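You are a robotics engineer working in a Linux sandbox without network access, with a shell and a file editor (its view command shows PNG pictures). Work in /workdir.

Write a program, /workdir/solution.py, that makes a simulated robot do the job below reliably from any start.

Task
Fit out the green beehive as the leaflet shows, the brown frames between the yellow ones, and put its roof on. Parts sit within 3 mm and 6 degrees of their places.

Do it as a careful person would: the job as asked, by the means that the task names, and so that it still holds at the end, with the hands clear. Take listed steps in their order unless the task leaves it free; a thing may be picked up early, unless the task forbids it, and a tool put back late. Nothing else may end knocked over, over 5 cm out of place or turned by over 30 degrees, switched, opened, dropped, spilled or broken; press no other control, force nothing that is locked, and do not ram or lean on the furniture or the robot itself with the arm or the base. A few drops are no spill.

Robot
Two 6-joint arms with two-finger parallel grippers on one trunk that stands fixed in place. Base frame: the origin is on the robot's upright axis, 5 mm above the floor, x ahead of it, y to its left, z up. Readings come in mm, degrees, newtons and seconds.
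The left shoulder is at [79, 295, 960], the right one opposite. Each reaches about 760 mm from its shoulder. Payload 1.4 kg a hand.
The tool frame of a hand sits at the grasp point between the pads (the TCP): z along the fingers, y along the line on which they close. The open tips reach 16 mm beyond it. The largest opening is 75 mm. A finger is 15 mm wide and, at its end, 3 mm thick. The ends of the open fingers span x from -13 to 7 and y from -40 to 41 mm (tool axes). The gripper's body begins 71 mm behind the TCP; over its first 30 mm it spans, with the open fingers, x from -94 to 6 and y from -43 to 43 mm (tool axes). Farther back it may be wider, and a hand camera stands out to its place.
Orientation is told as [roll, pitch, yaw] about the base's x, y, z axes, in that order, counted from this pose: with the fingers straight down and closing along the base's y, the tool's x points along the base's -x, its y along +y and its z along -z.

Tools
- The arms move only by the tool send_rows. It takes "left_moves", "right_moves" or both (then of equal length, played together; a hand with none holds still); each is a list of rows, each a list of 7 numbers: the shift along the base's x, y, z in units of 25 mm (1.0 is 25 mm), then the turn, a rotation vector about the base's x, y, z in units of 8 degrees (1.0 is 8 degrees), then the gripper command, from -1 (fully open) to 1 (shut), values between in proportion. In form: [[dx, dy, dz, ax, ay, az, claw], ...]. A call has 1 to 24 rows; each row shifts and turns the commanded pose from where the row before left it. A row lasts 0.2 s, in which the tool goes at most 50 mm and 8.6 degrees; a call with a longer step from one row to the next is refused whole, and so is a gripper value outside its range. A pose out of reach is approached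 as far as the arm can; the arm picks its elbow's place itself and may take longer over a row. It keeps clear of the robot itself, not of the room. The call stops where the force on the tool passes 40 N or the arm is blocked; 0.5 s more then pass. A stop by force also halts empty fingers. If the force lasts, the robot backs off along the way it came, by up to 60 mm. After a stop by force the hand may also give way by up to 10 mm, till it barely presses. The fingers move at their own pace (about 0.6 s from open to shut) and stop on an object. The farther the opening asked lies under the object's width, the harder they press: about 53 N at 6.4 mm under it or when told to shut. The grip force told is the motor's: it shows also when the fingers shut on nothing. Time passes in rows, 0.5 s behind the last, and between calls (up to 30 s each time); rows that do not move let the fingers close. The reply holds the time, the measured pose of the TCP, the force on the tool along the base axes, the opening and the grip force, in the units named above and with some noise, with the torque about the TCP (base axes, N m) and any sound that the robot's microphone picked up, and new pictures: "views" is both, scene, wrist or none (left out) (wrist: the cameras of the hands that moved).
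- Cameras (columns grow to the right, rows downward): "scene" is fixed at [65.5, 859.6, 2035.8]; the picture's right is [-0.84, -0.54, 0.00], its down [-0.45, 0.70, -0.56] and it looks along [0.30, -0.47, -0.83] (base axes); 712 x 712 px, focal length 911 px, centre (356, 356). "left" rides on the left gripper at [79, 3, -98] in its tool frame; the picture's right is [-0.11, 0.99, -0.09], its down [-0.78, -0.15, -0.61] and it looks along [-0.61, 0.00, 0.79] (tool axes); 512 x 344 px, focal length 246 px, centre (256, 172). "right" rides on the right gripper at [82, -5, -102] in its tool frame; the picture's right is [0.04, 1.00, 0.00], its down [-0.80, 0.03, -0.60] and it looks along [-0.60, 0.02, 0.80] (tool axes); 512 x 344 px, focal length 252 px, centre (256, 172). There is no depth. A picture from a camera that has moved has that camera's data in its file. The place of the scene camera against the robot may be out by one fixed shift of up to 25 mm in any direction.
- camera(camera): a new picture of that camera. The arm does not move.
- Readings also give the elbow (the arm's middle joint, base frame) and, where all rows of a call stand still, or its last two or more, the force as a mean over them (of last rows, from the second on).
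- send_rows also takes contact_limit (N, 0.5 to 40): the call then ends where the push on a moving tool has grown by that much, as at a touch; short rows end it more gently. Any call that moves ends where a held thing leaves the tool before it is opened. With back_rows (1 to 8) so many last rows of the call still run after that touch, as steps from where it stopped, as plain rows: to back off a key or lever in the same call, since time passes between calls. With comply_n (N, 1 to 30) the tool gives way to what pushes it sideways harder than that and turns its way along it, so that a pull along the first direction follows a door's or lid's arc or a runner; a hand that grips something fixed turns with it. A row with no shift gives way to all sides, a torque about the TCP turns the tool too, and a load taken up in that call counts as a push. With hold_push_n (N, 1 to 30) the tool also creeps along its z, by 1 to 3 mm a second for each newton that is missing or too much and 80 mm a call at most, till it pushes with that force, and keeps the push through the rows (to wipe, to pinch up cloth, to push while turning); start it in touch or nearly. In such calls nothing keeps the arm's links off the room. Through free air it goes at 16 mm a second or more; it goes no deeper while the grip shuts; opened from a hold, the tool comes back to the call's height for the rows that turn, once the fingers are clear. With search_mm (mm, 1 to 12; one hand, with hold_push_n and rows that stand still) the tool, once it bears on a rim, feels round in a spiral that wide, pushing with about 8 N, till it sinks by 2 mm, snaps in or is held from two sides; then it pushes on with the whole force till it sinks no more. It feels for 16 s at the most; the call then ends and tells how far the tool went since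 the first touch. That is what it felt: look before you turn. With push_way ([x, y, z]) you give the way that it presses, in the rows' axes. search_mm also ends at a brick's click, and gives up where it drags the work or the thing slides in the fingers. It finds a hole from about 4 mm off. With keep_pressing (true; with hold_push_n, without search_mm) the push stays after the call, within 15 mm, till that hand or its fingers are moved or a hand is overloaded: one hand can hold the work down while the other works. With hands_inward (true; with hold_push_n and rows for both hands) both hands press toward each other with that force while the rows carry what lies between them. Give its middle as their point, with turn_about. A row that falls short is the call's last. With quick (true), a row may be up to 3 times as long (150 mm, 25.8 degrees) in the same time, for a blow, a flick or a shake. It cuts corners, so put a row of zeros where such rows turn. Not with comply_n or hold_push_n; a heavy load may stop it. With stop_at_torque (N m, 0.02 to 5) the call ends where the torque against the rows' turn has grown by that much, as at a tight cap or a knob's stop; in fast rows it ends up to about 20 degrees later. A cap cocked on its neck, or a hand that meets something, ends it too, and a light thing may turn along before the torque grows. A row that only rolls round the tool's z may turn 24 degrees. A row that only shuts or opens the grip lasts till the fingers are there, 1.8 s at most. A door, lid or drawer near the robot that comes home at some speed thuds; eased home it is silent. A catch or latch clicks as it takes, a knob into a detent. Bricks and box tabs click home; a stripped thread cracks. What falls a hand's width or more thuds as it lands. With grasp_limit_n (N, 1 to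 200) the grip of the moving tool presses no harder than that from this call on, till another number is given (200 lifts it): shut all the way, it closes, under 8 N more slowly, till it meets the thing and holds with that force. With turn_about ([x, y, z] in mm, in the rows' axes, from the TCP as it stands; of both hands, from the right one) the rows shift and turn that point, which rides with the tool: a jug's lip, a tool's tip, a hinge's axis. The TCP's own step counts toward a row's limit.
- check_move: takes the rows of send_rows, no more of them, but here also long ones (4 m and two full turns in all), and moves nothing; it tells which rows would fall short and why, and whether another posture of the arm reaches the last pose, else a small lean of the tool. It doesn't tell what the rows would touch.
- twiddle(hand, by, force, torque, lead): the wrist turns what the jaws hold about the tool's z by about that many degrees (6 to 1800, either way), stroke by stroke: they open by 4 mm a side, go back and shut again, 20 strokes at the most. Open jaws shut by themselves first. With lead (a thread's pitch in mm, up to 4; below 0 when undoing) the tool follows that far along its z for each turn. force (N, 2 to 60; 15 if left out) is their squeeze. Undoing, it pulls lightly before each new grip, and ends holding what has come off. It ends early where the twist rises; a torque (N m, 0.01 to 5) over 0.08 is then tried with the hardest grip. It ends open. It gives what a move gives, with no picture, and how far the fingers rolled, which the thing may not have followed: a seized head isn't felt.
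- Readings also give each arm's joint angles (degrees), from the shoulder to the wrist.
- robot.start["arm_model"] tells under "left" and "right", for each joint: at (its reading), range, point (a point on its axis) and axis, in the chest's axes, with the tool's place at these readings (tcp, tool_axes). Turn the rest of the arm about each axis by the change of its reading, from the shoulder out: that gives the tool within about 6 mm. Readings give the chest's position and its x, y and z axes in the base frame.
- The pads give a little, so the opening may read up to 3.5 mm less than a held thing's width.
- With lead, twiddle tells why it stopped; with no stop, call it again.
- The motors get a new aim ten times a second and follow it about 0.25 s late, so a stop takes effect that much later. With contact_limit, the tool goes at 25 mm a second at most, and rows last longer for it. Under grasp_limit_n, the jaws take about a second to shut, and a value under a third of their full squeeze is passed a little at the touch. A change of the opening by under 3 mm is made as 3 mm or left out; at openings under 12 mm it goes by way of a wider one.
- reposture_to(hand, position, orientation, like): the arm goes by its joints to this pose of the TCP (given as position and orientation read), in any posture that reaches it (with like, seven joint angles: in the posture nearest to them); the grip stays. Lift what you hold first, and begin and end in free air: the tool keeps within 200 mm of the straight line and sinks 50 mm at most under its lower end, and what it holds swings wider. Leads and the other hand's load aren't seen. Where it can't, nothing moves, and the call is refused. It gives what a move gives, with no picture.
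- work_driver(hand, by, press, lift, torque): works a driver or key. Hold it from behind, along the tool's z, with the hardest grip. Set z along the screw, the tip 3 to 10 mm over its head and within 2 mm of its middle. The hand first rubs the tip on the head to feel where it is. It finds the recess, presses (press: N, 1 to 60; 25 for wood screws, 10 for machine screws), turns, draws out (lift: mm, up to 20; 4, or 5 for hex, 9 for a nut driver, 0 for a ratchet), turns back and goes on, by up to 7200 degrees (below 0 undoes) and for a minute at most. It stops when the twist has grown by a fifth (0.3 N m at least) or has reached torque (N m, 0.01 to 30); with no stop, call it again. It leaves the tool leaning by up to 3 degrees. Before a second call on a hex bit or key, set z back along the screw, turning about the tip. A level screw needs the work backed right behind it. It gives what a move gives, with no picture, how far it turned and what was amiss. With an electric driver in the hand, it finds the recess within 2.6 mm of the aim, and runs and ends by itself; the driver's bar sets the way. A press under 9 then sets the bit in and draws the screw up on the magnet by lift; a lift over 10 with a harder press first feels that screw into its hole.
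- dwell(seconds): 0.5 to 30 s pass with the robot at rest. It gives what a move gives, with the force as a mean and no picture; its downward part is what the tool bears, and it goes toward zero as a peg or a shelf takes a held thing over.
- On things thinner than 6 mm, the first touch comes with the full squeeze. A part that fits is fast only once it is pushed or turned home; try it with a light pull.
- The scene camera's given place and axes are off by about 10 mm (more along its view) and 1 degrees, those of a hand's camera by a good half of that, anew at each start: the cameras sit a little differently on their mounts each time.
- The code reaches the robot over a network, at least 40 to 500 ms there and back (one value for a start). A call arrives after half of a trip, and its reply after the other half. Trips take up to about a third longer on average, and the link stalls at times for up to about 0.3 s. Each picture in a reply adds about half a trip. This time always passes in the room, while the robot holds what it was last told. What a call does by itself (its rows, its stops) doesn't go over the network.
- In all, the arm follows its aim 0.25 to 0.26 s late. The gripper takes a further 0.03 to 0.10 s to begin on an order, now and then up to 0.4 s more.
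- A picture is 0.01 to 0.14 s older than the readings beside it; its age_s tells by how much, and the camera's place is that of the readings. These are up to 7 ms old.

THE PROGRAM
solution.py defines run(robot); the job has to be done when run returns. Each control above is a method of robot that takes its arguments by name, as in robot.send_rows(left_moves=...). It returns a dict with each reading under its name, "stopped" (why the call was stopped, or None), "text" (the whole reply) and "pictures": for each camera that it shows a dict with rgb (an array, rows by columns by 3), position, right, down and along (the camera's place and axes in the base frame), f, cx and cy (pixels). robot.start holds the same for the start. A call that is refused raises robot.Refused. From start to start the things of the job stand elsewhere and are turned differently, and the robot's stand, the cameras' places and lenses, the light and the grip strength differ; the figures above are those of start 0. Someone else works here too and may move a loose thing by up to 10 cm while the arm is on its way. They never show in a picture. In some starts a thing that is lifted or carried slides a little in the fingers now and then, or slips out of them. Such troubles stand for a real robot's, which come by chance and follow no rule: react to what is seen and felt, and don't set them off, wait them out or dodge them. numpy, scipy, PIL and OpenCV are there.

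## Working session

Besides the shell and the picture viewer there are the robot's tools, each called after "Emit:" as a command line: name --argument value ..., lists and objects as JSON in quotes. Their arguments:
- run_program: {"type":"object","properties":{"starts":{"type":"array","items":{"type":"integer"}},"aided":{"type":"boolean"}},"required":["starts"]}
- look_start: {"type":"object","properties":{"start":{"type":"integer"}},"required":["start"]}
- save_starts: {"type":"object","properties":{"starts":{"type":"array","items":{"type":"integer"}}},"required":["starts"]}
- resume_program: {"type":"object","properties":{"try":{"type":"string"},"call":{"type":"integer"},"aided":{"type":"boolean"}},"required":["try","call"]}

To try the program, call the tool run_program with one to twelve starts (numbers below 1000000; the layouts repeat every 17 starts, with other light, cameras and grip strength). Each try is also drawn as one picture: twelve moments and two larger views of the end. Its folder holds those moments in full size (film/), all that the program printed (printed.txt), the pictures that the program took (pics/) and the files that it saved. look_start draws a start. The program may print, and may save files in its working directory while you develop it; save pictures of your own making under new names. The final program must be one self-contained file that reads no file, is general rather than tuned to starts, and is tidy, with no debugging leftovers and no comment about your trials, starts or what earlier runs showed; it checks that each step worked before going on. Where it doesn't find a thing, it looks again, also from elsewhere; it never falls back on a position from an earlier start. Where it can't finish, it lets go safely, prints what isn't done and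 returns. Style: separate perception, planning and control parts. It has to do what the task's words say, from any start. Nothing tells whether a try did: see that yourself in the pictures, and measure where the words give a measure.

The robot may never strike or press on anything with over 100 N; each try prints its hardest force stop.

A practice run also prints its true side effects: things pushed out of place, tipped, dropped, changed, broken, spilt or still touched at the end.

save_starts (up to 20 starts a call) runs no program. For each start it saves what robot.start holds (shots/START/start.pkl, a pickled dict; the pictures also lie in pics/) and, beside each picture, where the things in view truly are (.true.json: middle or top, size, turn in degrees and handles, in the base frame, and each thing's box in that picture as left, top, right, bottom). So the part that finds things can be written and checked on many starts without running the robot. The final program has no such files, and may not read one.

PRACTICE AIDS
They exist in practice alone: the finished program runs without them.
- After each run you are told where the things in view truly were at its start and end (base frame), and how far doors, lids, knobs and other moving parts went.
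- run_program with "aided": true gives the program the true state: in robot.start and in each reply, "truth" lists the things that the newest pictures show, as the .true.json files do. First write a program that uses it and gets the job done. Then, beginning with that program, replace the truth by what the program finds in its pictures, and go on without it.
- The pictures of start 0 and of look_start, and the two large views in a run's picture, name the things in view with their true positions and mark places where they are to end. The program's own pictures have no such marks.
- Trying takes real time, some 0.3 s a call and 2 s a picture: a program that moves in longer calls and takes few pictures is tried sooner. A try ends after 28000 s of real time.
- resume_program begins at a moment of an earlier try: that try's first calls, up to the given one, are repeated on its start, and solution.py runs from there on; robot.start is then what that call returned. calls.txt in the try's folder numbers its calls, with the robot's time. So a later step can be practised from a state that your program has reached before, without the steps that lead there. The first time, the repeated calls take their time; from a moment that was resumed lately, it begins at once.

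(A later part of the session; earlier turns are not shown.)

```bash
cd /workdir && cat src/a_geometry.py src/b_shapes.py
```

```text
"""Fit out the model beehive as its leaflet shows, and put the roof on.

The file has five parts:
  models      the geometry of the robot and of the kit,
  perception  one Kalman filter over the arms' errors and all poses, fed by edges in the pictures,
  planning    grasps, hand-overs, viewpoints and paths that touch nothing,
  control     arm motion that allows for the friction in the joints,
  the job     the leaflet's steps, each checked before the next.

Lengths are in mm and angles in radians unless a name says otherwise. Poses are 4 x 4 matrices and
twists are (shift, rotation vector). The world frame has the base's axes, with z = 0 on the table top.
"""
import itertools
from contextlib import contextmanager, suppress
from dataclasses import dataclass, replace
from types import SimpleNamespace

import cv2
import numpy as np
from scipy.linalg import block_diag
from scipy.spatial.transform import Rotation

# ======================================================================================================
# Models: poses
# ======================================================================================================

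DEG = np.pi / 180
X, Y, Z = np.eye(3)
BOTH_WAYS = (-1, 1)


def placed(position=(0, 0, 0), rotation=np.eye(3)):
    position, rotation = np.asarray(position, float), np.asarray(rotation, float)
    pose = np.zeros(np.broadcast_shapes(position.shape[:-1], rotation.shape[:-2]) + (4, 4))
    pose[..., :3, :3], pose[..., :3, 3], pose[..., 3, 3] = rotation, position, 1
    return pose


def turned(axis, angle):
    """A turn about the x, y or z axis (0, 1 or 2)."""
    i, j = (axis + 1) % 3, (axis + 2) % 3
    pose = np.zeros(np.shape(angle) + (4, 4))
    pose[..., axis, axis] = pose[..., 3, 3] = 1
    pose[..., i, i] = pose[..., j, j] = np.cos(angle)
    pose[..., j, i] = np.sin(angle)
    pose[..., i, j] = -pose[..., j, i]
    return pose


def moved(twist):
    twist = np.array(twist, float)
    return placed(twist[..., :3], Rotation.from_rotvec(twist[..., 3:]).as_matrix())


def twist_of(pose):
    return np.concatenate([pose[..., :3, 3], Rotation.from_matrix(pose[..., :3, :3]).as_rotvec()], -1)


def inverse(pose):
    back = pose[..., :3, :3].swapaxes(-1, -2)
    return placed(-(back @ pose[..., :3, 3:])[..., 0], back)


def carry(pose, points):
    return points @ pose[..., :3, :3].swapaxes(-1, -2) + pose[..., None, :3, 3]


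def adjoint(pose):
    """Maps a twist in the frame `pose` to the same motion told in the outer frame."""
    (x, y, z), rotation = pose[:3, 3], pose[:3, :3]
    out = np.zeros((6, 6))
    out[:3, :3] = out[3:, 3:] = rotation
    out[:3, 3:] = np.array([[0, -z, y], [z, 0, -x], [-y, x, 0]]) @ rotation
    return out


def length(vectors):
    return np.linalg.norm(vectors, axis=-1)


def unit(vectors):
    return vectors / (length(vectors)[..., None] + 1e-12)


def grid(*axes):
    return np.array(list(itertools.product(*axes)), float)


def between(first, last, count):
    """Poses on the straight way from `first` to `last`, both included."""
    return first @ moved(np.outer(np.linspace(0, 1, count), twist_of(inverse(first) @ last)))


# ======================================================================================================
# Models: the robot
# ======================================================================================================

SIDES = {'left': 1, 'right': -1}
SHOULDERS = {hand: np.array([60.0, 300 * side, 960]) for hand, side in SIDES.items()}
# For each joint: the offset from the joint before, the axis, and the sense of the turn.
LINKS = [((0, 0, 0), 2, 1), ((20, 0, 0), 1, 1), ((0, 0, 264), 1, 1),
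         ((-60, 0, 245), 1, 1), ((0, 0, 74), 0, -1), ((0, 0, 0), 2, -1)]
FLANGE_TO_TOOL = placed((44, 0, 166.3))
JOINT_LOW = np.array([-145, -86, 22, -88, -88, -118]) * DEG
JOINT_HIGH = np.array([145, 116, 173, 88, 88, 118]) * DEG
# The link that bears a mass, the mass's place on it, and its kilograms.
MASSES = [(1, (0, 0, 132), 1.47), (2, (-54, 0, 122), 0.98), (3, (-55, 0, 62), 0.47),
          (4, (0, 0, 0), 0.40), (5, (0, 0, 75), 0.55)]
FULL_GAP = 75.0
PAD_MIDDLE = np.array([-1.5, 0, 9])
# Sections through a finger in the tool frame: z, x of its back and its front, and its thickness.
FINGER = np.array([[16.3, -5.7, 5.1, 2.3], [9, -12.8, 7.1, 2.3], [0, -20, 6.7, 4.2], [-10, -27.4, 6.7, 5.9],
                   [-20, -35.5, 7.1, 9.1], [-30, -43, 7.2, 13.4], [-40, -53, 7.2, 17.6],
                   [-50, -75, 7.2, 21.6], [-62, -94, 7.2, 23]])


def link_frames(joints):
    """The frames of the six links and of the tool, from the foot of the arm."""
    frame, frames = np.eye(4), []
    for index, (offset, axis, sense) in enumerate(LINKS):
        step = turned(axis, sense * joints[..., index])
        step[..., :3, 3] = offset
        frame = frame @ step
        frames.append(frame)
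    return np.stack(frames + [frame @ FLANGE_TO_TOOL], -3)


def joint_twists(frames):
    """One row for each joint: the twist that a turn of it gives, in the frame that `frames` are in."""
    axes = np.stack([sense * frames[..., i, :3, axis] for i, (_, axis, sense) in enumerate(LINKS)], -2)
    return np.concatenate([np.cross(frames[..., :6, :3, 3], axes), axes], -1)


def gravity_torques(frames):
    """The torque in N m that the arm's own weight puts on each joint."""
    twists = joint_twists(frames)
    torques = np.zeros(twists.shape[:-1])
    for link, place, mass in MASSES:
        point = carry(frames[..., link, :, :], np.array([place]))
        rise = twists[..., 2] + twists[..., 3] * point[..., 1] - twists[..., 4] * point[..., 0]
        torques[..., :link + 1] -= 9.81e-3 * mass * rise[..., :link + 1]
    return torques


def solve_joints(tool):
    """The joint angles for tool poses told from the foot of the arm; NaN where they are too far."""
    wrist = (tool @ inverse(FLANGE_TO_TOOL))[..., :3, 3]
    swing = np.arctan2(wrist[..., 1], wrist[..., 0])
    in_plane = turned(2, -swing) @ tool
    pitch = np.arctan2(in_plane[..., 0, 2], in_plane[..., 2, 2]) % (2 * np.pi)
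    out = length(wrist[..., :2]) - 20 - 74 * np.sin(pitch)
    up = wrist[..., 2] - 74 * np.cos(pitch)
    upper, fore = 264, np.hypot(60, 245)
    cosine = (out ** 2 + up ** 2 - upper ** 2 - fore ** 2) / (2 * upper * fore)
    bend = np.arccos(np.where(np.abs(cosine) > 1.05, np.nan, np.clip(cosine, -1, 1)))
    shoulder = np.arctan2(out, up) - np.arctan2(fore * np.sin(bend), upper + fore * cosine)
    elbow = bend + np.arctan2(60, 245)
    rest = turned(1, -pitch) @ in_plane
    return np.stack([swing, shoulder, elbow, pitch - shoulder - elbow,
                     np.arctan2(rest[..., 1, 2], rest[..., 2, 2]),
                     np.arctan2(rest[..., 0, 1], rest[..., 0, 0])], -1)


def joint_room(joints):
    """How far the joint nearest to a limit is from it; negative where there is no such posture."""
    return np.nan_to_num(np.minimum(joints - JOINT_LOW, JOINT_HIGH - joints).min(-1), nan=-1.0)


def ball_row(first, last, radius, count):
    return np.c_[np.linspace(first, last, count), np.full(count, radius)]


def gripper_balls(gap, camera):
    """Balls (x, y, z, radius) in the tool frame that fill the gripper and its camera."""
    balls = []
    for z in (14.8, 10, 5, 0, -6, -13, -21, -30, -40, -54):
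        back, front, thickness = (np.interp(-z, -FINGER[:, 0], FINGER[:, i]) for i in (1, 2, 3))
        radius = thickness / 2 + 0.3
        for side in BOTH_WAYS:
            y = side * (gap / 2 + radius)
            balls.append(ball_row((back + 0.7 * radius, y, z), (front - 0.8 * radius, y, z), radius, 4))
    balls += [ball_row((-82, y, -77), (-6, y, -77), 14, 4) for y in (-33, 0, 33)]
    balls += [ball_row((-44, 0, -105), (-44, 0, -170), 32, 3), ball_row((0, 0, -112), camera + (6, 0, -8), 8, 5),
              [[*(camera + (6, 0, -8)), 18]]]
    return np.vstack(balls)


def gripper_blocks(gap):
    """Corner sets in the tool frame whose convex hulls cover the fingers and their carriage."""
    blocks = [grid((-94, 8), np.multiply(BOTH_WAYS, max(52, gap / 2 + 26)), (-60, -90))]
    for side in BOTH_WAYS:
        sections = [grid((back, front), (side * gap / 2, side * (gap / 2 + thickness)), (z,))
                    for z, back, front, thickness in FINGER]
        blocks += [np.vstack(pair) for pair in zip(sections, sections[1:])]
    return blocks


LINK_BALLS = {1: ball_row((0, 0, 0), (0, 0, 264), 46, 7),
              2: ball_row((-60, 0, 40), (-60, 0, 245), 40, 6),
              3: np.array([[0, 0, 35, 36], [-45, 0, 45, 36], [-68, 0, 74, 40]])}
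# The bench that bears the arms, in the base frame: lowest and highest corner.
TRUNK = np.array([[-200.0, -460, 805], [160, 460, 895]])


# ======================================================================================================
# Models: the kit
# ======================================================================================================

# Looks of each material as (log brightness, log red/green, log green/blue): the mean on faces that are
# turned up, the mean on the others, and the spread.
MATERIALS = {
    'table': ((-0.50, 0.14, 0.32), (-0.50, 0.14, 0.32), (0.40, 0.06, 0.08)),
    'black': ((-2.00, 0.03, 0.12), (-2.00, 0.03, 0.12), (0.30, 0.10, 0.12)),
    'robot': ((-1.40, 0.02, 0.03), (-1.40, 0.02, 0.03), (0.45, 0.09, 0.12)),
    'green': ((-1.00, -0.22, 0.48), (-1.05, -0.23, 0.51), (0.50, 0.09, 0.12)),
    'liner': ((-0.70, 0.18, 0.40), (-0.70, 0.18, 0.40), (0.45, 0.09, 0.13)),
    'metal': ((-0.75, -0.02, 0.13), (-0.86, 0.10, 0.30), (0.38, 0.09, 0.12)),
    'lid': ((-0.62, 0.08, 0.15), (-0.78, 0.12, 0.28), (0.30, 0.07, 0.11)),
    'blue': ((-0.75, -0.38, -0.35), (-1.24, -0.34, -0.34), (0.55, 0.20, 0.18)),
    'cork': ((-0.85, 0.34, 0.48), (-1.50, 0.43, 0.55), (0.30, 0.07, 0.11)),
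    'handle': ((-0.65, 0.31, 0.45), (-1.15, 0.40, 0.50), (0.28, 0.08, 0.11)),
    'board': ((-0.83, 0.31, 0.24), (-1.65, 0.39, 0.30), (0.30, 0.09, 0.10)),
    'pale': ((-0.15, 0.07, 0.19), (-0.80, 0.20, 0.37), (0.33, 0.07, 0.10)),
    'wood': ((-1.21, 0.33, 0.43), (-1.42, 0.40, 0.47), (0.42, 0.08, 0.13)),
    'dark wood': ((-1.30, 0.32, 0.40), (-1.72, 0.34, 0.38), (0.40, 0.09, 0.16)),
    'white': ((-0.08, 0.01, 0.03), (-0.65, 0.08, 0.15), (0.28, 0.06, 0.10)),
    'yellow': ((-0.45, 0.11, 0.97), (-1.00, 0.23, 1.04), (0.38, 0.10, 0.26)),
    'brown': ((-0.90, 0.47, 0.33), (-1.50, 0.54, 0.37), (0.35, 0.11, 0.12)),
    'any bar': ((-0.66, 0.29, 0.62), (-1.30, 0.39, 0.70), (0.40, 0.22, 0.36)),
    'comb': ((-0.70, 0.24, 0.48), (-1.20, 0.27, 0.44), (0.58, 0.12, 0.16)),
    'grating': ((-0.50, 0.06, 0.12), (-1.10, 0.15, 0.25), (0.50, 0.10, 0.17)),
    'vent': ((-0.45, 0.04, 0.08), (-1.00, 0.15, 0.26), (0.38, 0.07, 0.11)),
    'orange': ((-0.65, 0.44, 0.82), (-1.20, 0.70, 0.86), (0.28, 0.12, 0.25)),
    'red': ((-0.99, 1.02, 0.13), (-1.55, 1.13, 0.26), (0.32, 0.26, 0.14)),
}
MATERIAL_INDEX = {name: index for index, name in enumerate(MATERIALS)}
BOX, POST, HOLE = range(3)


def box(xs, ys, zs, material):
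    low, high = np.sort([xs, ys, zs]).T
    return BOX, low, high, MATERIAL_INDEX[material]


def slab(width, depth, zs, material):
    return box((-width / 2, width / 2), (-depth / 2, depth / 2), zs, material)


def post(diameter, zs, material, at=(0, 0), kind=POST):
    """An upright cylinder; as a HOLE it is bored through the first solid of its shape."""
    half = np.array(BOTH_WAYS) * diameter / 2
    return (kind,) + box(at[0] + half, at[1] + half, zs, material)[1:]


class Shape:
    """A union of boxes and upright cylinders, with sample points along their edges."""

    SPACING = 2.0

    def __init__(self, solids):
        self.kind, self.low, self.high, self.material = (np.array(column) for column in zip(*solids))
        self.bounds = np.array([self.low.min(0), self.high.max(0)])
        self.middle = self.bounds.mean(0)
        self.core = np.average((self.low + self.high) / 2, 0, np.prod(self.high - self.low, 1))
        self.radius = length(self.bounds[1] - self.middle)
        lines = [line for solid in zip(self.kind, self.low, self.high) for line in self._lines(*solid)]
        self.edge_points, self.edge_ways = (np.vstack(column) for column in zip(*lines))
        hull = np.vstack([points[np.unique(np.r_[0:len(points):8, -1])] for points, _ in lines])
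        self.skin = hull[np.unique(np.round(hull / 4), axis=0, return_index=True)[1]]

    def _straight(self, first, last):
        count = max(1, int(length(last - first) / self.SPACING))
        shares = (np.arange(count)[:, None] + 0.9) / (count + 0.8)
        return first + shares * (last - first), np.tile(unit(last - first), (count, 1))

    def _lines(self, kind, low, high):
        if kind == BOX:
            corners = grid(*zip(low, high))
            return [self._straight(a, b) for a, b in itertools.combinations(corners, 2) if (a != b).sum() == 1]
        radius = (high[0] - low[0]) / 2
        angles = np.linspace(0, 2 * np.pi, int(2 * np.pi * radius / self.SPACING), endpoint=False)
        spokes = np.c_[np.cos(angles), np.sin(angles), 0 * angles]
        return [(np.r_[low[:2] + radius, z] + radius * spokes, np.cross(Z, spokes)) for z in (low[2], high[2])]

    def edges(self, eye):
        """Points and directions of the edges, with the outlines of the cylinders as seen from `eye`."""
        lines = [(self.edge_points, self.edge_ways)]
        for low, high in zip(self.low[self.kind == POST], self.high[self.kind == POST]):
            radius = (high[0] - low[0]) / 2
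            away = eye[:2] - low[:2] - radius
            for side in BOTH_WAYS:
                angle = np.arctan2(away[1], away[0]) + side * np.arccos(radius / max(length(away), radius))
                foot = low[:2] + radius * (1 + np.array([np.cos(angle), np.sin(angle)]))
                lines.append(self._straight(np.r_[foot, low[2]], np.r_[foot, high[2]]))
        return [np.vstack(column) for column in zip(*lines)]

    def cast(self, eye, rays):
        """For each ray: how far it goes, and the material and the outward normal where it ends."""
        rays = np.where(np.abs(rays) < 1e-9, 1e-9, rays)
        first, second = ((bound - eye).T[:, None] / rays.T[..., None]
                         for bound in (self.low + 0.02, self.high - 0.02))
        near, far = np.minimum(first, second), np.maximum(first, second)
        for i in np.flatnonzero(self.kind != BOX):
            away = eye[:2] - (self.low[i, :2] + self.high[i, :2]) / 2
            radius = (self.high[i, 0] - self.low[i, 0]) / 2 + (0.05 if self.kind[i] == HOLE else -0.05)
            a, b = (rays[:, :2] ** 2).sum(1), rays[:, :2] @ away
            square = b * b - a * (away @ away - radius ** 2)
            root = np.where(square > 0, np.sqrt(np.abs(square)), -1e3)
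            near[:2, :, i], far[:2, :, i] = (-b - root) / a, (-b + root) / a
        entry = near.max(0)
        for i in np.flatnonzero(self.kind == HOLE):
            inside = (entry[:, 0] >= near[0, :, i]) & (entry[:, 0] <= far[0, :, i])
            entry[inside, 0] = near[0, inside, 0] = far[0, inside, i]
            entry[:, i] = np.inf
        entry[(entry > far.min(0)) | (entry < 0)] = np.inf
        each, solid = np.arange(len(rays)), entry.argmin(1)
        normals = -np.sign(rays) * np.eye(3)[near[:, each, solid].argmax(0)]
        return entry[each, solid], self.material[solid], normals

    def distance(self, points):
        """The signed distance of points from the shape, its holes taken as filled."""
        solid = self.kind != HOLE
        half = (self.high - self.low)[solid] / 2
        offsets = np.abs(points[:, None] - self.low[solid] - half)
        posts = self.kind[solid] == POST
        offsets[:, posts, 0], offsets[:, posts, 1] = length(offsets[:, posts, :2]), 0
        return outside(offsets - half).min(1)


def outside(excess):
    """The signed distance from a box, given by how much a point exceeds its half sizes."""
    return length(np.maximum(excess, 0)) + np.minimum(excess.max(-1), 0)


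# The hive's frame has its origin under the middle of the box, the feeder's end at +x, the front at -y.
FRONT, RIM, LEDGE = -70.0, 142.5, 119.0
ENTRANCE_X, VENT_X = -50.4, 55.4
FEED_HOLE, CELL_HOLE = (79.4, 30.1), (-56.2, 0)


def hive_solids():
    solids = [slab(245.6, 140, (0, 13.5), 'green')]
    spacers = [(-105, -100), (-79.8, -66.1), (-45.8, -32.1), (-11.7, 2.2), (22.2, 33.1), (47.5, 69.2),
               (89.5, 105.5)]
    for side in BOTH_WAYS:
        def pair(a, b, middle=0.0):
            return middle + side * a, middle + side * b
        solids += [box((-122.8, 122.8), pair(63.3, 70), (0, RIM), 'green'),
                   box(pair(116.1, 122.8), (-70, 70), (0, RIM), 'green'),
                   box((-116.1, 116.1), pair(54.1, 63.3), (13.5, LEDGE), 'liner'),
                   box(pair(106.9, 116.1), (-63.3, 63.3), (13.5, 135), 'liner'),
                   box(pair(29.3, 42.3, ENTRANCE_X), (FRONT, FRONT - 32.3), (1.1, 7.2), 'metal'),
                   box(pair(36, 42.3, ENTRANCE_X), (FRONT, FRONT - 32.3), (7.2, 13.9), 'metal'),
                   box(pair(29.3, 42.3, ENTRANCE_X), (FRONT, FRONT - 28.1), (13.9, 17), 'metal')]
        solids += [box(xs, pair(54.1, 63.3), (LEDGE, 125.7), 'metal') for xs in spacers]
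        for x in (ENTRANCE_X, VENT_X):
            solids += [box(pair(20.9, 25.2, x), (FRONT, FRONT - 5.5), (21, 59), 'metal'),
                       box(pair(16, 25.2, x), (FRONT - 5.5, FRONT - 8.3), (21, 55.3), 'metal')]
    for x in (ENTRANCE_X, VENT_X):
        solids += [box((x - 25.2, x + 25.2), (FRONT, FRONT - 8.3), (18, 21), 'metal'),
                   box((x - 13, x + 13), (FRONT, FRONT - 0.2), (23, 41), 'black')]
    return solids


def rack_solids():
    solids = [slab(194, 128, (0, 4.4), 'wood')]
    for ys in ((-64, -55.4), (55.4, 64)):
        solids.append(box((-97, 97), ys, (92, 112), 'wood'))
        for side in BOTH_WAYS:
            solids.append(box((88 * side, 97 * side), ys, (4.4, 92), 'wood'))
            solids += [box((a * side, b * side), ys, (112, 116.7), 'wood') for a, b in ((8, 27.5), (48.5, 65.5),
                                                                                       (87, 97))]
    return solids


def feeder_solids():
    solids = [slab(46.4, 100.6, (0, 3), 'blue')]
    for side in BOTH_WAYS:
        solids += [box((21.2 * side, 23.2 * side), (-50.3, 50.3), (0, 83.7), 'blue'),
                   box((-23.2, 23.2), (48.3 * side, 50.3 * side), (0, 83.7), 'blue'),
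                   box((-8.8, 8.8), (50.3 * side, 61.9 * side), (70, 83.7), 'blue')]
    return solids


def frame_solids(material):
    return [slab(18, 124, (92.2, 106), material), slab(17.9, 97.7, (0, 92.2), 'comb')]


def slide_solids(material):
    return [slab(40, 4.1, (0, 60), material), box((-6.7, 6.7), (-21.8, -2.05), (44.4, 59.5), material)]


SHAPES = {name: Shape(solids) for name, solids in {
    'hive': hive_solids(),
    'rack': rack_solids(),
    'holder': [slab(120, 50, (0, 5.5), 'dark wood'), box((-60, 60), (-4, 1.8), (5.5, 28), 'dark wood'),
               box((-60, 60), (7.4, 13.2), (5.5, 28), 'dark wood')],
    'landing board': [slab(70.3, 52, (0, 5.1), 'white'), box((-14.6, 14.6), (-26, -16.4), (5.1, 21.3), 'white')],
    'entrance slide': slide_solids('yellow'),
    'vent slide': slide_solids('vent'),
    'feeder': feeder_solids(),
    'float': [slab(38.2, 91.6, (0, 6.6), 'cork'), post(11.8, (6.6, 75), 'handle')],
    'excluder': [slab(12.3, 124, (103.5, 117), 'white'), slab(3.6, 105.4, (0, 103.5), 'grating')],
    'any frame': frame_solids('any bar'),
    'brood frame': frame_solids('brown'),
    'honey frame': frame_solids('yellow'),
    'crown board': [slab(230, 124.4, (0, 7), 'board'), slab(43.5, 15.3, (7, 25), 'pale'),
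                    post(31.6, (0, 7), 'board', FEED_HOLE, HOLE), post(22.6, (0, 7), 'board', CELL_HOLE, HOLE)],
    'feed bung': [post(39.3, (8, 23.8), 'red'), post(30, (0, 8), 'red')],
    'cell plug': [post(30.5, (8, 23.6), 'orange'), post(21, (0, 8), 'orange')],
    'roof': [slab(98.7, 16, (39.7, 60.8), 'handle'), slab(262, 157, (34, 39.7), 'lid'),
             slab(262.5, 157.2, (0, 34), 'green')],
}.items()}
```

```bash
cd /workdir && cat src/c_belief.py
```

```text
# ======================================================================================================
# Perception: what is believed about the arms, the cameras and the things
# ======================================================================================================

USUAL_TABLE_HEIGHT = 740.0


class Belief:
    """The mean and covariance of all unknowns. Each owner of some of them holds a slot."""

    def __init__(self):
        self.mean, self.cov = np.zeros(0), np.zeros((0, 0))

    def add(self, spread, mean=0.0):
        first = len(self.mean)
        self.mean = np.r_[self.mean, np.broadcast_to(mean, len(spread))]
        self.cov = block_diag(self.cov, np.diag(np.square(spread)))
        return slice(first, len(self.mean))

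    def fade(self, slot, kept, fresh):
        """Keeps the share `kept` of a slot's value and adds the covariance `fresh`."""
        self.mean[slot] *= kept
        self.cov[slot] *= kept
        self.cov[:, slot] *= kept
        self.cov[slot, slot] += fresh

    def observe(self, slopes, misses, spread, gate=np.inf):
        """Takes in measurements that miss what was expected, unless they miss it beyond belief."""
        doubt = slopes @ self.cov @ slopes.T + np.diag(np.square(spread))
        if misses @ np.linalg.solve(doubt, misses) < gate:
            gain = np.linalg.solve(doubt, slopes @ self.cov).T
            self.mean, self.cov = self.mean + gain @ misses, self.cov - gain @ doubt @ gain.T

    def columns(self, slot, block):
        out = np.zeros((len(block), len(self.mean)))
        out[:, slot] = block
        return out


class Frame:
    """An uncertain pose, fixed to its parent or, with none, to the table."""

    def __init__(self, belief):
        self.belief, self.slot = belief, belief.add(np.zeros(6))
        self.parent, self.anchor = None, None

    @property
    def known(self):
        return self.anchor is not None and (self.parent is None or self.parent.known)

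    @property
    def local_pose(self):
        return self.anchor @ moved(self.belief.mean[self.slot])

    @property
    def pose(self):
        return self.parent.pose @ self.local_pose if self.parent else self.local_pose

    def jacobian(self):
        """How the frame moves in the world, as a twist, with each unknown."""
        own = self.belief.columns(self.slot, adjoint(self.pose))
        return own + self.parent.jacobian() if self.parent else own

    def put(self, pose, spread, parent=None, about=None):
        self.parent, self.anchor = parent, inverse(parent.pose) @ pose if parent else pose
        self.belief.fade(self.slot, 0, 0)
        self.loosen(spread, about)

    def loosen(self, spread, about=None):
        """Adds doubt, in mm and degrees, along the axes of `about`; else along the world's axes."""
        about = placed(self.pose[:3, 3]) if about is None else about
        root = adjoint(inverse(self.pose) @ about) * np.multiply(spread, [1, 1, 1, DEG, DEG, DEG])
        self.belief.fade(self.slot, 1, root @ root.T)


class Thing(Frame):
    def __init__(self, belief, name, scale_slot):
        super().__init__(belief)
        self.name, self.scale_slot = name, scale_slot
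        self.misses = 0

    @property
    def shape(self):
        return SHAPES[self.name]

    @property
    def scale(self):
        return self.belief.mean[self.scale_slot][0]

    @property
    def skin(self):
        return self.shape.skin * self.scale

    @property
    def corners(self):
        return grid(*self.shape.bounds.T) * self.scale

    @property
    def middle_pose(self):
        return self.pose @ placed(self.shape.middle * self.scale)

    @property
    def middle(self):
        return self.middle_pose[:3, 3]


def overlap(first, first_pose, second, second_pose):
    """How deep two things at these poses reach into each other; below 0, how far they are apart."""
    pairs = (first, first_pose), (second, second_pose)
    return -min(solid.shape.distance(carry(inverse(place) @ pose, thing.skin) / solid.scale).min()
                for (thing, pose), (solid, place) in (pairs, pairs[::-1]))


@dataclass
class Posture:
    joints: np.ndarray
    gap: float
    play: float = 0.0  # where in its free play the first joint lies, from -1 to 1


class ArmModel:
    """Where an arm truly is, given its readings. As a frame it stands for the tool."""

    WOBBLE = np.r_[[1.3] * 3, [0.2 * DEG] * 3]
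    PLAY = 0.15 * DEG
    known = True

    def __init__(self, belief, hand, base):
        self.belief, self.hand = belief, hand
        self.foot = Frame(belief)
        self.foot.put(base.pose @ placed(SHOULDERS[hand]) @ turned(1, -0.7 * DEG), (15, 10, 6, 0.2, 0.5, 0.1), base)
        self.zeros = belief.add(np.array([0.6, 0.6, 0.5, 3, 2.2, 2.5]) * DEG)
        self.give = belief.add(np.array([0, 0.03, 0.03, 0.25, 0.3, 0]) * DEG,
                               np.array([0, 0.045, 0.025, 0.45, 0.6, 0]) * DEG)
        self.play = belief.add([0.08 * DEG], self.PLAY)
        self.tool_error = belief.add([1.5] * 3 + [0.4 * DEG] * 3, (0.6, 0, -1, 0, 0, 0))
        self.wobble = belief.add(self.WOBBLE)
        self.posture = None
        self.camera_mount = None

    def trust_reading(self):
        """The errors of the foot and the joints mostly cancel at the fingertips, in an easy posture."""
        read = self.foot.parent.pose @ placed(SHOULDERS[self.hand]) @ link_frames(self.posture.joints)[6]
        slopes = (adjoint(placed(-read[:3, 3])) @ (self.jacobian() - self.foot.parent.jacobian()))[:3]
        self.belief.observe(slopes, (read - self.pose)[:3, 3], (3, 5, 3))

    def take_posture(self, posture):
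        """The error that the model leaves is alike in postures that are near each other."""
        if self.posture is not None:
            way = length(posture.joints - self.posture.joints)
            kept = np.exp(-way ** 2 - 0.06 * min(1, way / (0.5 * DEG)))
            self.belief.fade(self.wobble, kept, np.diag((1 - kept ** 2) * self.WOBBLE ** 2))
        self.posture = posture

    def _bend(self, joints):
        mean, torques = self.belief.mean, gravity_torques(link_frames(joints))
        bend = mean[self.zeros] + mean[self.give] * torques
        bend[..., 0] += mean[self.play][0] * self.posture.play
        bend[..., 3:5] += 0.1 * DEG * np.tanh(torques[..., 3:5] / 0.03)
        return bend

    def _tool_offset(self):
        return moved(self.belief.mean[self.tool_error] + self.belief.mean[self.wobble])

    def frames(self, joints):
        frames = self.foot.pose @ link_frames(joints + self._bend(joints))
        frames[..., 6, :, :] = frames[..., 6, :, :] @ self._tool_offset()
        return frames

    def joints_for(self, tool):
        """The readings at which the tool truly has these poses."""
        true = solve_joints(inverse(self.foot.pose) @ tool @ inverse(self._tool_offset()))
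        return true - self._bend(true - self._bend(true))

    @property
    def pose(self):
        return self.frames(self.posture.joints)[6]

    def jacobian(self):
        frames = self.frames(self.posture.joints)
        twists, out = joint_twists(frames).T, self.foot.jacobian()
        out[:, self.zeros] = twists
        out[:, self.give] = twists * gravity_torques(frames)
        out[:, self.play] = twists[:, :1] * self.posture.play
        out[:, self.tool_error] = out[:, self.wobble] = adjoint(frames[6])
        return out

    def balls(self, joints, gap):
        """Middles and radii of balls that fill the arm; those of the links come first."""
        frames = self.frames(joints)
        groups = {**LINK_BALLS, 6: gripper_balls(gap, self.camera_mount[:3, 3])}
        middles = [carry(frames[..., link, :, :], balls[:, :3]) for link, balls in groups.items()]
        return np.concatenate(middles, -2), np.concatenate([balls[:, 3] for balls in groups.values()])


class World:
    """The robot and the things on the table."""

    def __init__(self):
        self.belief = belief = Belief()
        self.base = Frame(belief)
        self.base.put(placed(-USUAL_TABLE_HEIGHT * Z), (0, 0, 12, 0, 0, 0))
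        self.arms = {hand: ArmModel(belief, hand, self.base) for hand in SIDES}
        self.scene_camera = Frame(belief)
        kit_scale, holder_scale = belief.add([0.05], 1), belief.add([0.05], 1)
        names = [name for name in SHAPES if 'frame' not in name] + ['any frame'] * 4
        self.things = [Thing(belief, name, holder_scale if name == 'holder' else kit_scale) for name in names]
        self.table = np.array([[450.0, 0]])  # corners of what is known to be table, since things stood on it

    def __getitem__(self, name):
        return self.named(name)[0]

    def named(self, name):
        return [thing for thing in self.things if thing.name == name]

    def known(self):
        return [thing for thing in self.things if thing.known]

    def family(self, parent):
        """A thing with all that rests in or on it."""
        return [parent] + [thing for child in self.known() if child.parent is parent
                           for thing in self.family(child)]

    def note_table(self):
        corners = [carry(thing.pose, thing.corners)[:, :2] for thing in self.known() if thing.parent is None]
        self.table = cv2.convexHull(np.vstack(corners + [self.table]).astype(np.float32))[:, 0]

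    def held_by(self, arm):
        return next((thing for thing in self.known() if thing.parent is arm), None)

    def other(self, arm):
        return next(other for other in self.arms.values() if other is not arm)

    def save(self):
        return self.belief.mean.copy(), self.belief.cov.copy(), [(t.parent, t.anchor) for t in self.things]

    def restore(self, saved):
        self.belief.mean, self.belief.cov = saved[0].copy(), saved[1].copy()
        for thing, (parent, anchor) in zip(self.things, saved[2]):
            thing.parent, thing.anchor = parent, anchor

    @contextmanager
    def at(self, postures):
        """Thinks of the arms as in these postures for a while."""
        now = {hand: arm.posture for hand, arm in self.arms.items()}
        for hand, arm in self.arms.items():
            arm.take_posture(postures[hand])
        try:
            yield
        finally:
            for hand, arm in self.arms.items():
                arm.take_posture(now[hand])


def read_tool(reply, hand):
    """The tool pose as the motors tell it, from the foot of the arm."""
    rotation = Rotation.from_euler('xyz', reply[hand + '_orientation'], degrees=True).as_matrix()
    return placed(reply[hand + '_position'] - SHOULDERS[hand], rotation @ np.diag([-1, 1, -1]))


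def read_joints(reply, hand):
    """The joint angles, made finer than their rounded readings with the help of the tool's."""
    side, angles = SIDES[hand], reply[hand + '_joint angles']
    joints = DEG * np.array([-side * angles[0], angles[1], angles[3], angles[4],
                             side * (angles[5] - 90), side * angles[6]])
    frames = link_frames(joints)
    weights = np.array([10, 10, 10, 1e3, 1e3, 1e3])
    slopes = joint_twists(inverse(frames[6]) @ frames) * weights
    miss = twist_of(inverse(frames[6]) @ read_tool(reply, hand)) * weights
    return joints + np.linalg.solve(slopes @ slopes.T + 2e6 * np.eye(6), slopes @ miss)


def read_camera(shot):
    """The pose that a picture's data give its camera in the base frame."""
    axes = np.transpose([shot['right'], shot['down'], shot['along']])
    return placed(shot['position'], Rotation.from_matrix(axes).as_matrix())
```

```bash
cd /workdir && sed -n 1,330p src/d_vision.py
```

```text
# ======================================================================================================
# Perception: pictures and the edges in them
# ======================================================================================================

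# A surface is a material on a face that is turned up (even index) or is not (odd index).
SURFACE_MEAN = np.array([look[side] for look in MATERIALS.values() for side in (0, 1)], np.float32)
SURFACE_SPREAD = np.repeat(np.array([look[2] for look in MATERIALS.values()], np.float32), 2, 0)
TABLE_SURFACE, ROBOT_SURFACE = 0, 2 * MATERIAL_INDEX['robot']
LOOK_AXES = np.array([[1 / 3, 1, 0], [1 / 3, -1, 1], [1 / 3, 0, -1]], np.float32)


def look_of(colours):
    return np.log(np.clip(colours, 0, 1) + np.float32(0.08)) @ LOOK_AXES


class Picture:
    """A picture from a camera that sits at `mount` on `carrier`, an arm or a fixed frame."""

    def __init__(self, shot, carrier, mount, postures=None):
        self.colours = cv2.GaussianBlur(np.asarray(shot['rgb'], np.float32) / 255, (0, 0), 0.6)
        self.focal, self.centre = shot['f'], np.array([shot['cx'], shot['cy']]) - 0.5
        self.size = np.array(self.colours.shape[1::-1])
        self.carrier, self.mount, self.postures = carrier, mount, postures
        self.hidden = np.zeros(self.colours.shape[:2], np.uint8)
        self.surface_mean = SURFACE_MEAN.copy()

    @property
    def pose(self):
        return self.carrier.pose @ self.mount

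    def pixels(self, points):
        """Where points that are given in the camera's frame show."""
        return points[..., :2] / np.maximum(points[..., 2:], 1) * self.focal + self.centre

    def rays(self, pixels):
        return unit(np.c_[(pixels - self.centre) / self.focal, np.ones(len(pixels))])

    def shows(self, points):
        pixels = self.pixels(points)
        inside = (points[:, 2] > 30) & (pixels > 4).all(1) & (pixels < self.size - 5).all(1)
        columns, rows = pixels[inside].astype(int).T
        inside[inside] = self.hidden[rows, columns] == 0
        return inside

    def sees(self, points, camera, scene):
        """Which points of the world nothing hides from the camera."""
        visible = self.shows(carry(inverse(camera), points))
        ways = points[visible] - camera[:3, 3]
        visible[visible] = cast_rays(camera[:3, 3], unit(ways), scene)[0] > length(ways) - 3
        return visible

    def looks_at(self, points, camera):
        columns, rows = np.round(self.pixels(carry(inverse(camera), points))).astype(int).T
        return look_of(self.colours[rows, columns])

    def sample(self, pixels, manner=cv2.INTER_LINEAR):
        return cv2.remap(self.colours, pixels.astype(np.float32), None, manner, borderMode=cv2.BORDER_REPLICATE)

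    def likeness(self, looks, surface):
        apart = (((looks - self.surface_mean[surface]) / SURFACE_SPREAD[surface]) ** 2).sum(-1)
        # Whatever lies beyond the table counts as table, so any colour is a little like it.
        return 1 / np.square(np.square(1 + apart / 8)) + np.float32(0.06) * (surface == TABLE_SURFACE)

    def rather(self, looks, surface, rival):
        """From 0 to 1: how much the looks are those of `surface` and not of `rival`."""
        own = self.likeness(looks, surface)
        return own / (own + 0.3 * self.likeness(looks, rival) + 0.04)

    def hide_block(self, corners, rim):
        corners = corners[corners[:, 2] > 10]
        if len(corners) > 2:
            hull = cv2.convexHull(np.round(self.pixels(corners)).astype(np.int32))
            cv2.fillConvexPoly(self.hidden, hull, 1)
            cv2.polylines(self.hidden, [hull], True, 1, 2 * rim)

    def hide_robot(self, world):
        view = inverse(self.pose)
        for arm in world.arms.values():
            own = arm is self.carrier
            for block in gripper_blocks(arm.posture.gap):
                self.hide_block(carry(view @ arm.pose, block), 3 if own else 5)
            middles, radii = arm.balls(arm.posture.joints, arm.posture.gap)
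            for middle, radius in zip(carry(view, middles), radii):
                if middle[2] > 1.2 * radius and radius > (35 if own else 8):
                    self.hide_block(middle + 1.1 * radius * unit(grid(*[(-1, 0, 1)] * 3)), 1)
        self.hide_block(carry(view @ world.base.pose, grid(*np.linspace(*TRUNK, 9).T)), 1)

    def learn_table_colour(self):
        points = carry(inverse(self.pose), grid(range(280, 760, 12), range(-450, 500, 12), [0]))
        points = points[self.shows(points)]
        if len(points) > 150:
            looks = look_of(self.sample(self.pixels(points)[None]))[0]
            usual = self.likeness(looks, TABLE_SURFACE) - 0.059
            for _ in range(6):
                weights = (self.likeness(looks, TABLE_SURFACE) - 0.059) ** 2 * usual ** 0.2 * np.exp(looks[:, 0])
                self.surface_mean[TABLE_SURFACE, 1:] = weights @ looks[:, 1:] / weights.sum()


def cast_rays(eye, rays, scene):
    """How far each ray goes among the (thing, pose) pairs of `scene`, and the surface that it meets."""
    depths = np.where(rays[:, 2] < 0, (eye[2] + 2) / np.maximum(-rays[:, 2], 1e-3), 1e6)
    normals, materials = np.tile(Z, (len(rays), 1)), np.zeros(len(rays), int)
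    for thing, pose in scene:
        rotation, scale = pose[:3, :3], thing.scale
        to_middle, radius = pose[:3, 3] + rotation @ thing.shape.middle * scale - eye, thing.shape.radius * scale
        along = rays @ to_middle
        near = np.flatnonzero((to_middle @ to_middle - along ** 2 < radius ** 2)
                              & (along > -radius) & (along - radius < depths))
        if len(near):
            depth, material, normal = thing.shape.cast((eye - pose[:3, 3]) @ rotation / scale,
                                                       rays[near] @ rotation)
            first = depth * scale < depths[near]
            near = near[first]
            depths[near], materials[near], normals[near] = depth[first] * scale, material[first], \
                normal[first] @ rotation.T
    return depths, 2 * materials + (normals[:, 2] < 0.6), normals


class Outline:
    """The edge points that a thing at `pose` would show, about `spacing` pixels apart.

    Each has its place on the thing, its pixel, the direction across the edge, the surfaces `width`
    pixels to either side, and a weight that is small where another edge runs close by.
    """

    def __init__(self, picture, camera, thing, pose, scene, width=2.2, spacing=4.0):
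        self.picture, self.thing = picture, thing
        view, eye = inverse(camera) @ pose, camera[:3, 3]
        points, ways = thing.shape.edges(inverse(view)[:3, 3] / thing.scale)
        seen = carry(view, points * thing.scale)
        pixels = picture.pixels(seen)
        along = picture.pixels(seen + ways @ view[:3, :3].T) - pixels
        thinned = (np.arange(len(points)) * 0.618) % 1 < length(along) * Shape.SPACING / spacing
        keep = np.flatnonzero(thinned & picture.shows(seen))
        keep = keep[cast_rays(eye, unit(seen[keep]) @ camera[:3, :3].T, scene)[0] > length(seen[keep]) - 0.6]
        across = unit(along[keep]) @ [[0, 1], [-1, 0]]
        probes = np.vstack([pixels[keep] + across * step for step in (-width, -0.4, 0.4, width)])
        depths, surfaces, normals = cast_rays(eye, picture.rays(probes) @ camera[:3, :3].T, scene)
        depths, surfaces, normals = depths.reshape(4, -1), surfaces.reshape(4, -1), normals.reshape(4, -1, 3)
        new_material = np.diff(surfaces // 2, axis=0) != 0
        new_face = new_material | (length(np.diff(normals, axis=0)) > 0.5)
        weights = np.where(~new_face[0] & ~new_face[2], 1, 0.25 * (new_material[1] & (new_material.sum(0) == 1)))
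        real = (new_face[1] | (np.abs(depths[1] - depths[2]) > 25)) & (weights > 0)
        self.points, self.pixels, self.across = points[keep][real], pixels[keep][real], across[real]
        self.sides, self.weights = surfaces[[0, 3]][:, real], weights[real] * np.where(new_material[1], 1, 0.5)[real]


def side_evidence(picture, sides, before, after):
    """From 0 to 1: whether these colours are those expected before and after an edge."""
    return (picture.rather(look_of(before), sides[0], sides[1]) + 0.04) \
        * (picture.rather(look_of(after), sides[1], sides[0]) + 0.04)


def rough_scores(outline, pixels, width):
    """For many placings (rows of `pixels`) of an outline: the summed evidence of edges within `width`."""
    before, after = (outline.picture.sample(pixels + side * width * outline.across) for side in BOTH_WAYS)
    contrast = (length(before - after) / (0.25 + np.maximum(before, after).max(-1))) ** 2
    return (side_evidence(outline.picture, outline.sides, before, after) * contrast / (contrast + 0.01)) \
        @ outline.weights


class Matches:
    """The few best edges that the picture has across each point of an outline, up to `reach` pixels off."""

    def __init__(self, outline, reach):
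        self.outline = outline
        step = 0.5 if reach < 8 else 1.0
        rim = round(2.5 / step)
        offsets = np.arange(-int(reach / step) - rim, int(reach / step) + rim + 1) * step
        line = outline.pixels[:, None] + outline.across[:, None] * offsets[:, None]
        along = outline.across[:, None, ::-1] * (1, -1)
        colours = sum(outline.picture.sample(line + along * aside, cv2.INTER_CUBIC) for aside in (-1.2, 0, 1.2)) / 3
        slope = length(np.gradient(colours, step, axis=1))
        before, here, after = (slope[:, rim + i:len(offsets) - rim + i] for i in (-1, 0, 1))
        contrast = (here / (0.25 + colours[:, rim:-rim].max(2))) ** 2
        evidence = side_evidence(outline.picture, outline.sides[..., None], colours[:, :-2 * rim],
                                 colours[:, 2 * rim:])
        evidence *= contrast / (contrast + 0.002) * (here >= before) * (here > after)
        peaks = offsets[rim:-rim] + step * np.clip((before - after) / np.minimum(before + after - 2 * here, -1e-9),
                                                   -1, 1) / 2
        best = np.argsort(-evidence, 1)[:, :4]
        self.offsets, self.evidence = np.take_along_axis(peaks, best, 1), np.take_along_axis(evidence, best, 1)

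    def pull(self, pixels, blur):
        """For the points now at `pixels`: how far off the edges lie, and how much each counts."""
        misses = self.offsets - ((pixels - self.outline.pixels) * self.outline.across).sum(1)[:, None]
        odds = self.evidence * np.exp(-0.5 * (misses / blur) ** 2)
        total = odds.sum(1)
        return (odds * misses).sum(1) / (total + 1e-12), total / (total + 0.1) * self.outline.weights

    def slopes(self, seen):
        """How far across its edge each point moves in the picture for a mm in the camera's frame."""
        across = self.outline.across
        return np.c_[across, -(across * seen[:, :2]).sum(1) / seen[:, 2]] * self.outline.picture.focal / seen[:, 2:]


def find_camera_mount(shots, told):
    """Where a hand's camera sits in the tool frame, from pictures of its open fingers."""
    picture = Picture({**shots[0], 'rgb': np.mean([shot['rgb'] for shot in shots], 0)}, None, told)
    z, back, front, thickness = FINGER[:-1].T
    rim = np.vstack([np.c_[front, FULL_GAP / 2 + thickness, z][::-1], np.c_[back, 0 * z + FULL_GAP / 2, z][:5]])
    half = np.vstack([np.linspace(a, b, 9)[1:-1] for a, b in zip(rim, rim[1:])])
    ways = np.repeat(unit(np.diff(rim, axis=0)), 7, 0)
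    points, ways = np.vstack([half, half * (1, -1, 1)]), np.vstack([ways, ways * (-1, 1, -1)])

    def outline_from(mount):
        pixels, ahead = (picture.pixels(carry(inverse(mount), spots)) for spots in (points, points + ways))
        return SimpleNamespace(picture=picture, pixels=pixels, across=unit(ahead - pixels) @ [[0, 1], [-1, 0]],
                               sides=np.tile([[ROBOT_SURFACE], [TABLE_SURFACE]], len(points)),
                               weights=np.ones(len(points)))

    mounts = placed(grid(np.arange(-22, 23, 2), np.arange(-14, 15, 2), np.arange(-22, 23, 2))) @ told
    mount = mounts[rough_scores(outline_from(told), picture.pixels(carry(inverse(mounts), points)), 4).argmax()]
    stiffness = np.diag([6.0 ** -2] * 3 + [(0.3 * DEG) ** -2] * 3)
    for reach in (7, 3):
        matches = Matches(outline_from(mount), reach)
        for blur in np.geomspace(0.5 * reach, 0.8, 6):
            seen = carry(inverse(mount), points)
            misses, weights = matches.pull(picture.pixels(seen), blur)
            slopes = -np.c_[matches.slopes(seen), np.cross(seen, matches.slopes(seen))]
            weighted = slopes.T * weights * 0.3 / blur ** 2
            mount = mount @ moved(np.linalg.solve(weighted @ slopes + stiffness,
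                                                  weighted @ misses - stiffness @ twist_of(inverse(told) @ mount)))
    return mount


# ======================================================================================================
# Perception: following the things, and finding them
# ======================================================================================================

@dataclass
class Support:
    """How many edge points of a thing were expected in a picture, and how many were found."""
    expected: float = 0.0
    found: float = 0.0

    def __add__(self, other):
        return Support(self.expected + other.expected, self.found + other.found)

    @property
    def share(self):
        return self.found / (self.expected + 2)

    @property
    def merit(self):
        return self.found - 0.6 * self.expected


def total(supports):
    return sum(supports, Support())


class Tracker:
    """Corrects the belief by the edges that a picture shows."""

    def __init__(self, world):
        self.world, self.belief = world, world.belief
        self.random = np.random.default_rng(0)

    def outlines(self, picture, things, **manner):
        camera, poses = picture.pose, {thing: thing.pose for thing in self.world.known()}
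        outlines = [Outline(picture, camera, thing, poses[thing], poses.items(), **manner) for thing in things]
        return [outline for outline in outlines if outline.weights.sum() > 4]

    def absorb(self, picture, things=None):
        """Returns each thing's Support. A picture that fits badly as a whole leaves the belief as it was."""
        with self.world.at(picture.postures):
            outlines = self.outlines(picture, things or self.world.known())
            links = {outline.thing: self._link(picture, outline.thing) for outline in outlines}
            doubts = {outline.thing: self._doubt(outline, links[outline.thing]) for outline in outlines}
            before, supports, things = self.belief.mean.copy(), {}, list(links)
            if not things:
                return supports
            if max(doubts.values()) > 4:
                self._align_roughly(picture, {thing: links[thing] for thing in things if doubts[thing] > 3},
                                    max(doubts.values()))
            for reach in (7, 3):
                matches = [Matches(outline, reach) for outline in self.outlines(picture, things)]
                for blur in np.geomspace(0.45 * reach, 0.8, 5):
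                    gain = self._step(picture, matches, links, blur, before, supports)
                things = [thing for thing in things if supports.get(thing, Support()).share > 0.25]
            if total(supports.values()).share > 0.3:
                self.belief.cov = (gain + gain.T) / 2
            else:
                self.belief.mean = before
            return supports

    def _link(self, picture, thing):
        """How the thing's pose against the camera, about its middle, and its size go with the unknowns."""
        motion = adjoint(inverse(thing.middle_pose)) @ (thing.jacobian() - picture.carrier.jacobian())
        return np.vstack([motion, self.belief.columns(thing.scale_slot, [[1]])])

    def _doubt(self, outline, link):
        """By about how many pixels the outline may be off."""
        thing, picture = outline.thing, outline.picture
        variances = np.diag(link @ self.belief.cov @ link.T)
        spread = np.sqrt(variances[:3].sum() + variances[3:].sum() * thing.shape.radius ** 2 / 2)
        return spread * picture.focal / max(length(thing.middle - picture.pose[:3, 3]), thing.shape.radius)

    def _align_roughly(self, picture, links, doubt):
        """Moves the mean to the best of many draws from the belief, drawn ever closer round the best."""
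        values, vectors = np.linalg.eigh(self.belief.cov)
        root, view = vectors * np.sqrt(np.maximum(values, 0)), inverse(picture.pose)
        spread, best = 1.2, np.zeros((1, len(root)))
        outlines = self.outlines(picture, list(links), width=4, spacing=9)
        while spread * doubt > 1.5:
            draws = np.vstack([best, np.resize(best, (400, len(root)))
                               + spread * self.random.normal(size=(400, len(root))) @ root.T])
            scores = np.zeros(len(draws))
            for outline in outlines:
                thing, changes = outline.thing, draws @ links[outline.thing].T
                points = outline.points * (thing.scale + changes[:, 6:, None]) - thing.shape.middle * thing.scale
                pixels = picture.pixels(carry(view @ thing.middle_pose @ moved(changes[:, :6]), points))
                scores += rough_scores(outline, pixels, np.clip(0.4 * spread * doubt, 2.5, 8))
            spread, best = 0.6 * spread, draws[np.argsort(-scores)[:8]]
        self.belief.mean = self.belief.mean + best[0]

    def _step(self, picture, all_matches, links, blur, before, supports):
        """One Gauss-Newton step of the Kalman update; returns the covariance that would follow."""
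        belief, view = self.belief, inverse(picture.pose)
        information, push = np.zeros_like(belief.cov), np.zeros_like(before)
        for matches in all_matches:
            outline, thing = matches.outline, matches.outline.thing
            to_camera, arms = view @ thing.middle_pose, (outline.points - thing.shape.middle) * thing.scale
            seen = carry(to_camera, arms)
            misses, weights = matches.pull(picture.pixels(seen), blur)
            supports[thing] = Support(outline.weights.sum(), weights.sum())
            slopes = matches.slopes(seen) @ to_camera[:3, :3]
```

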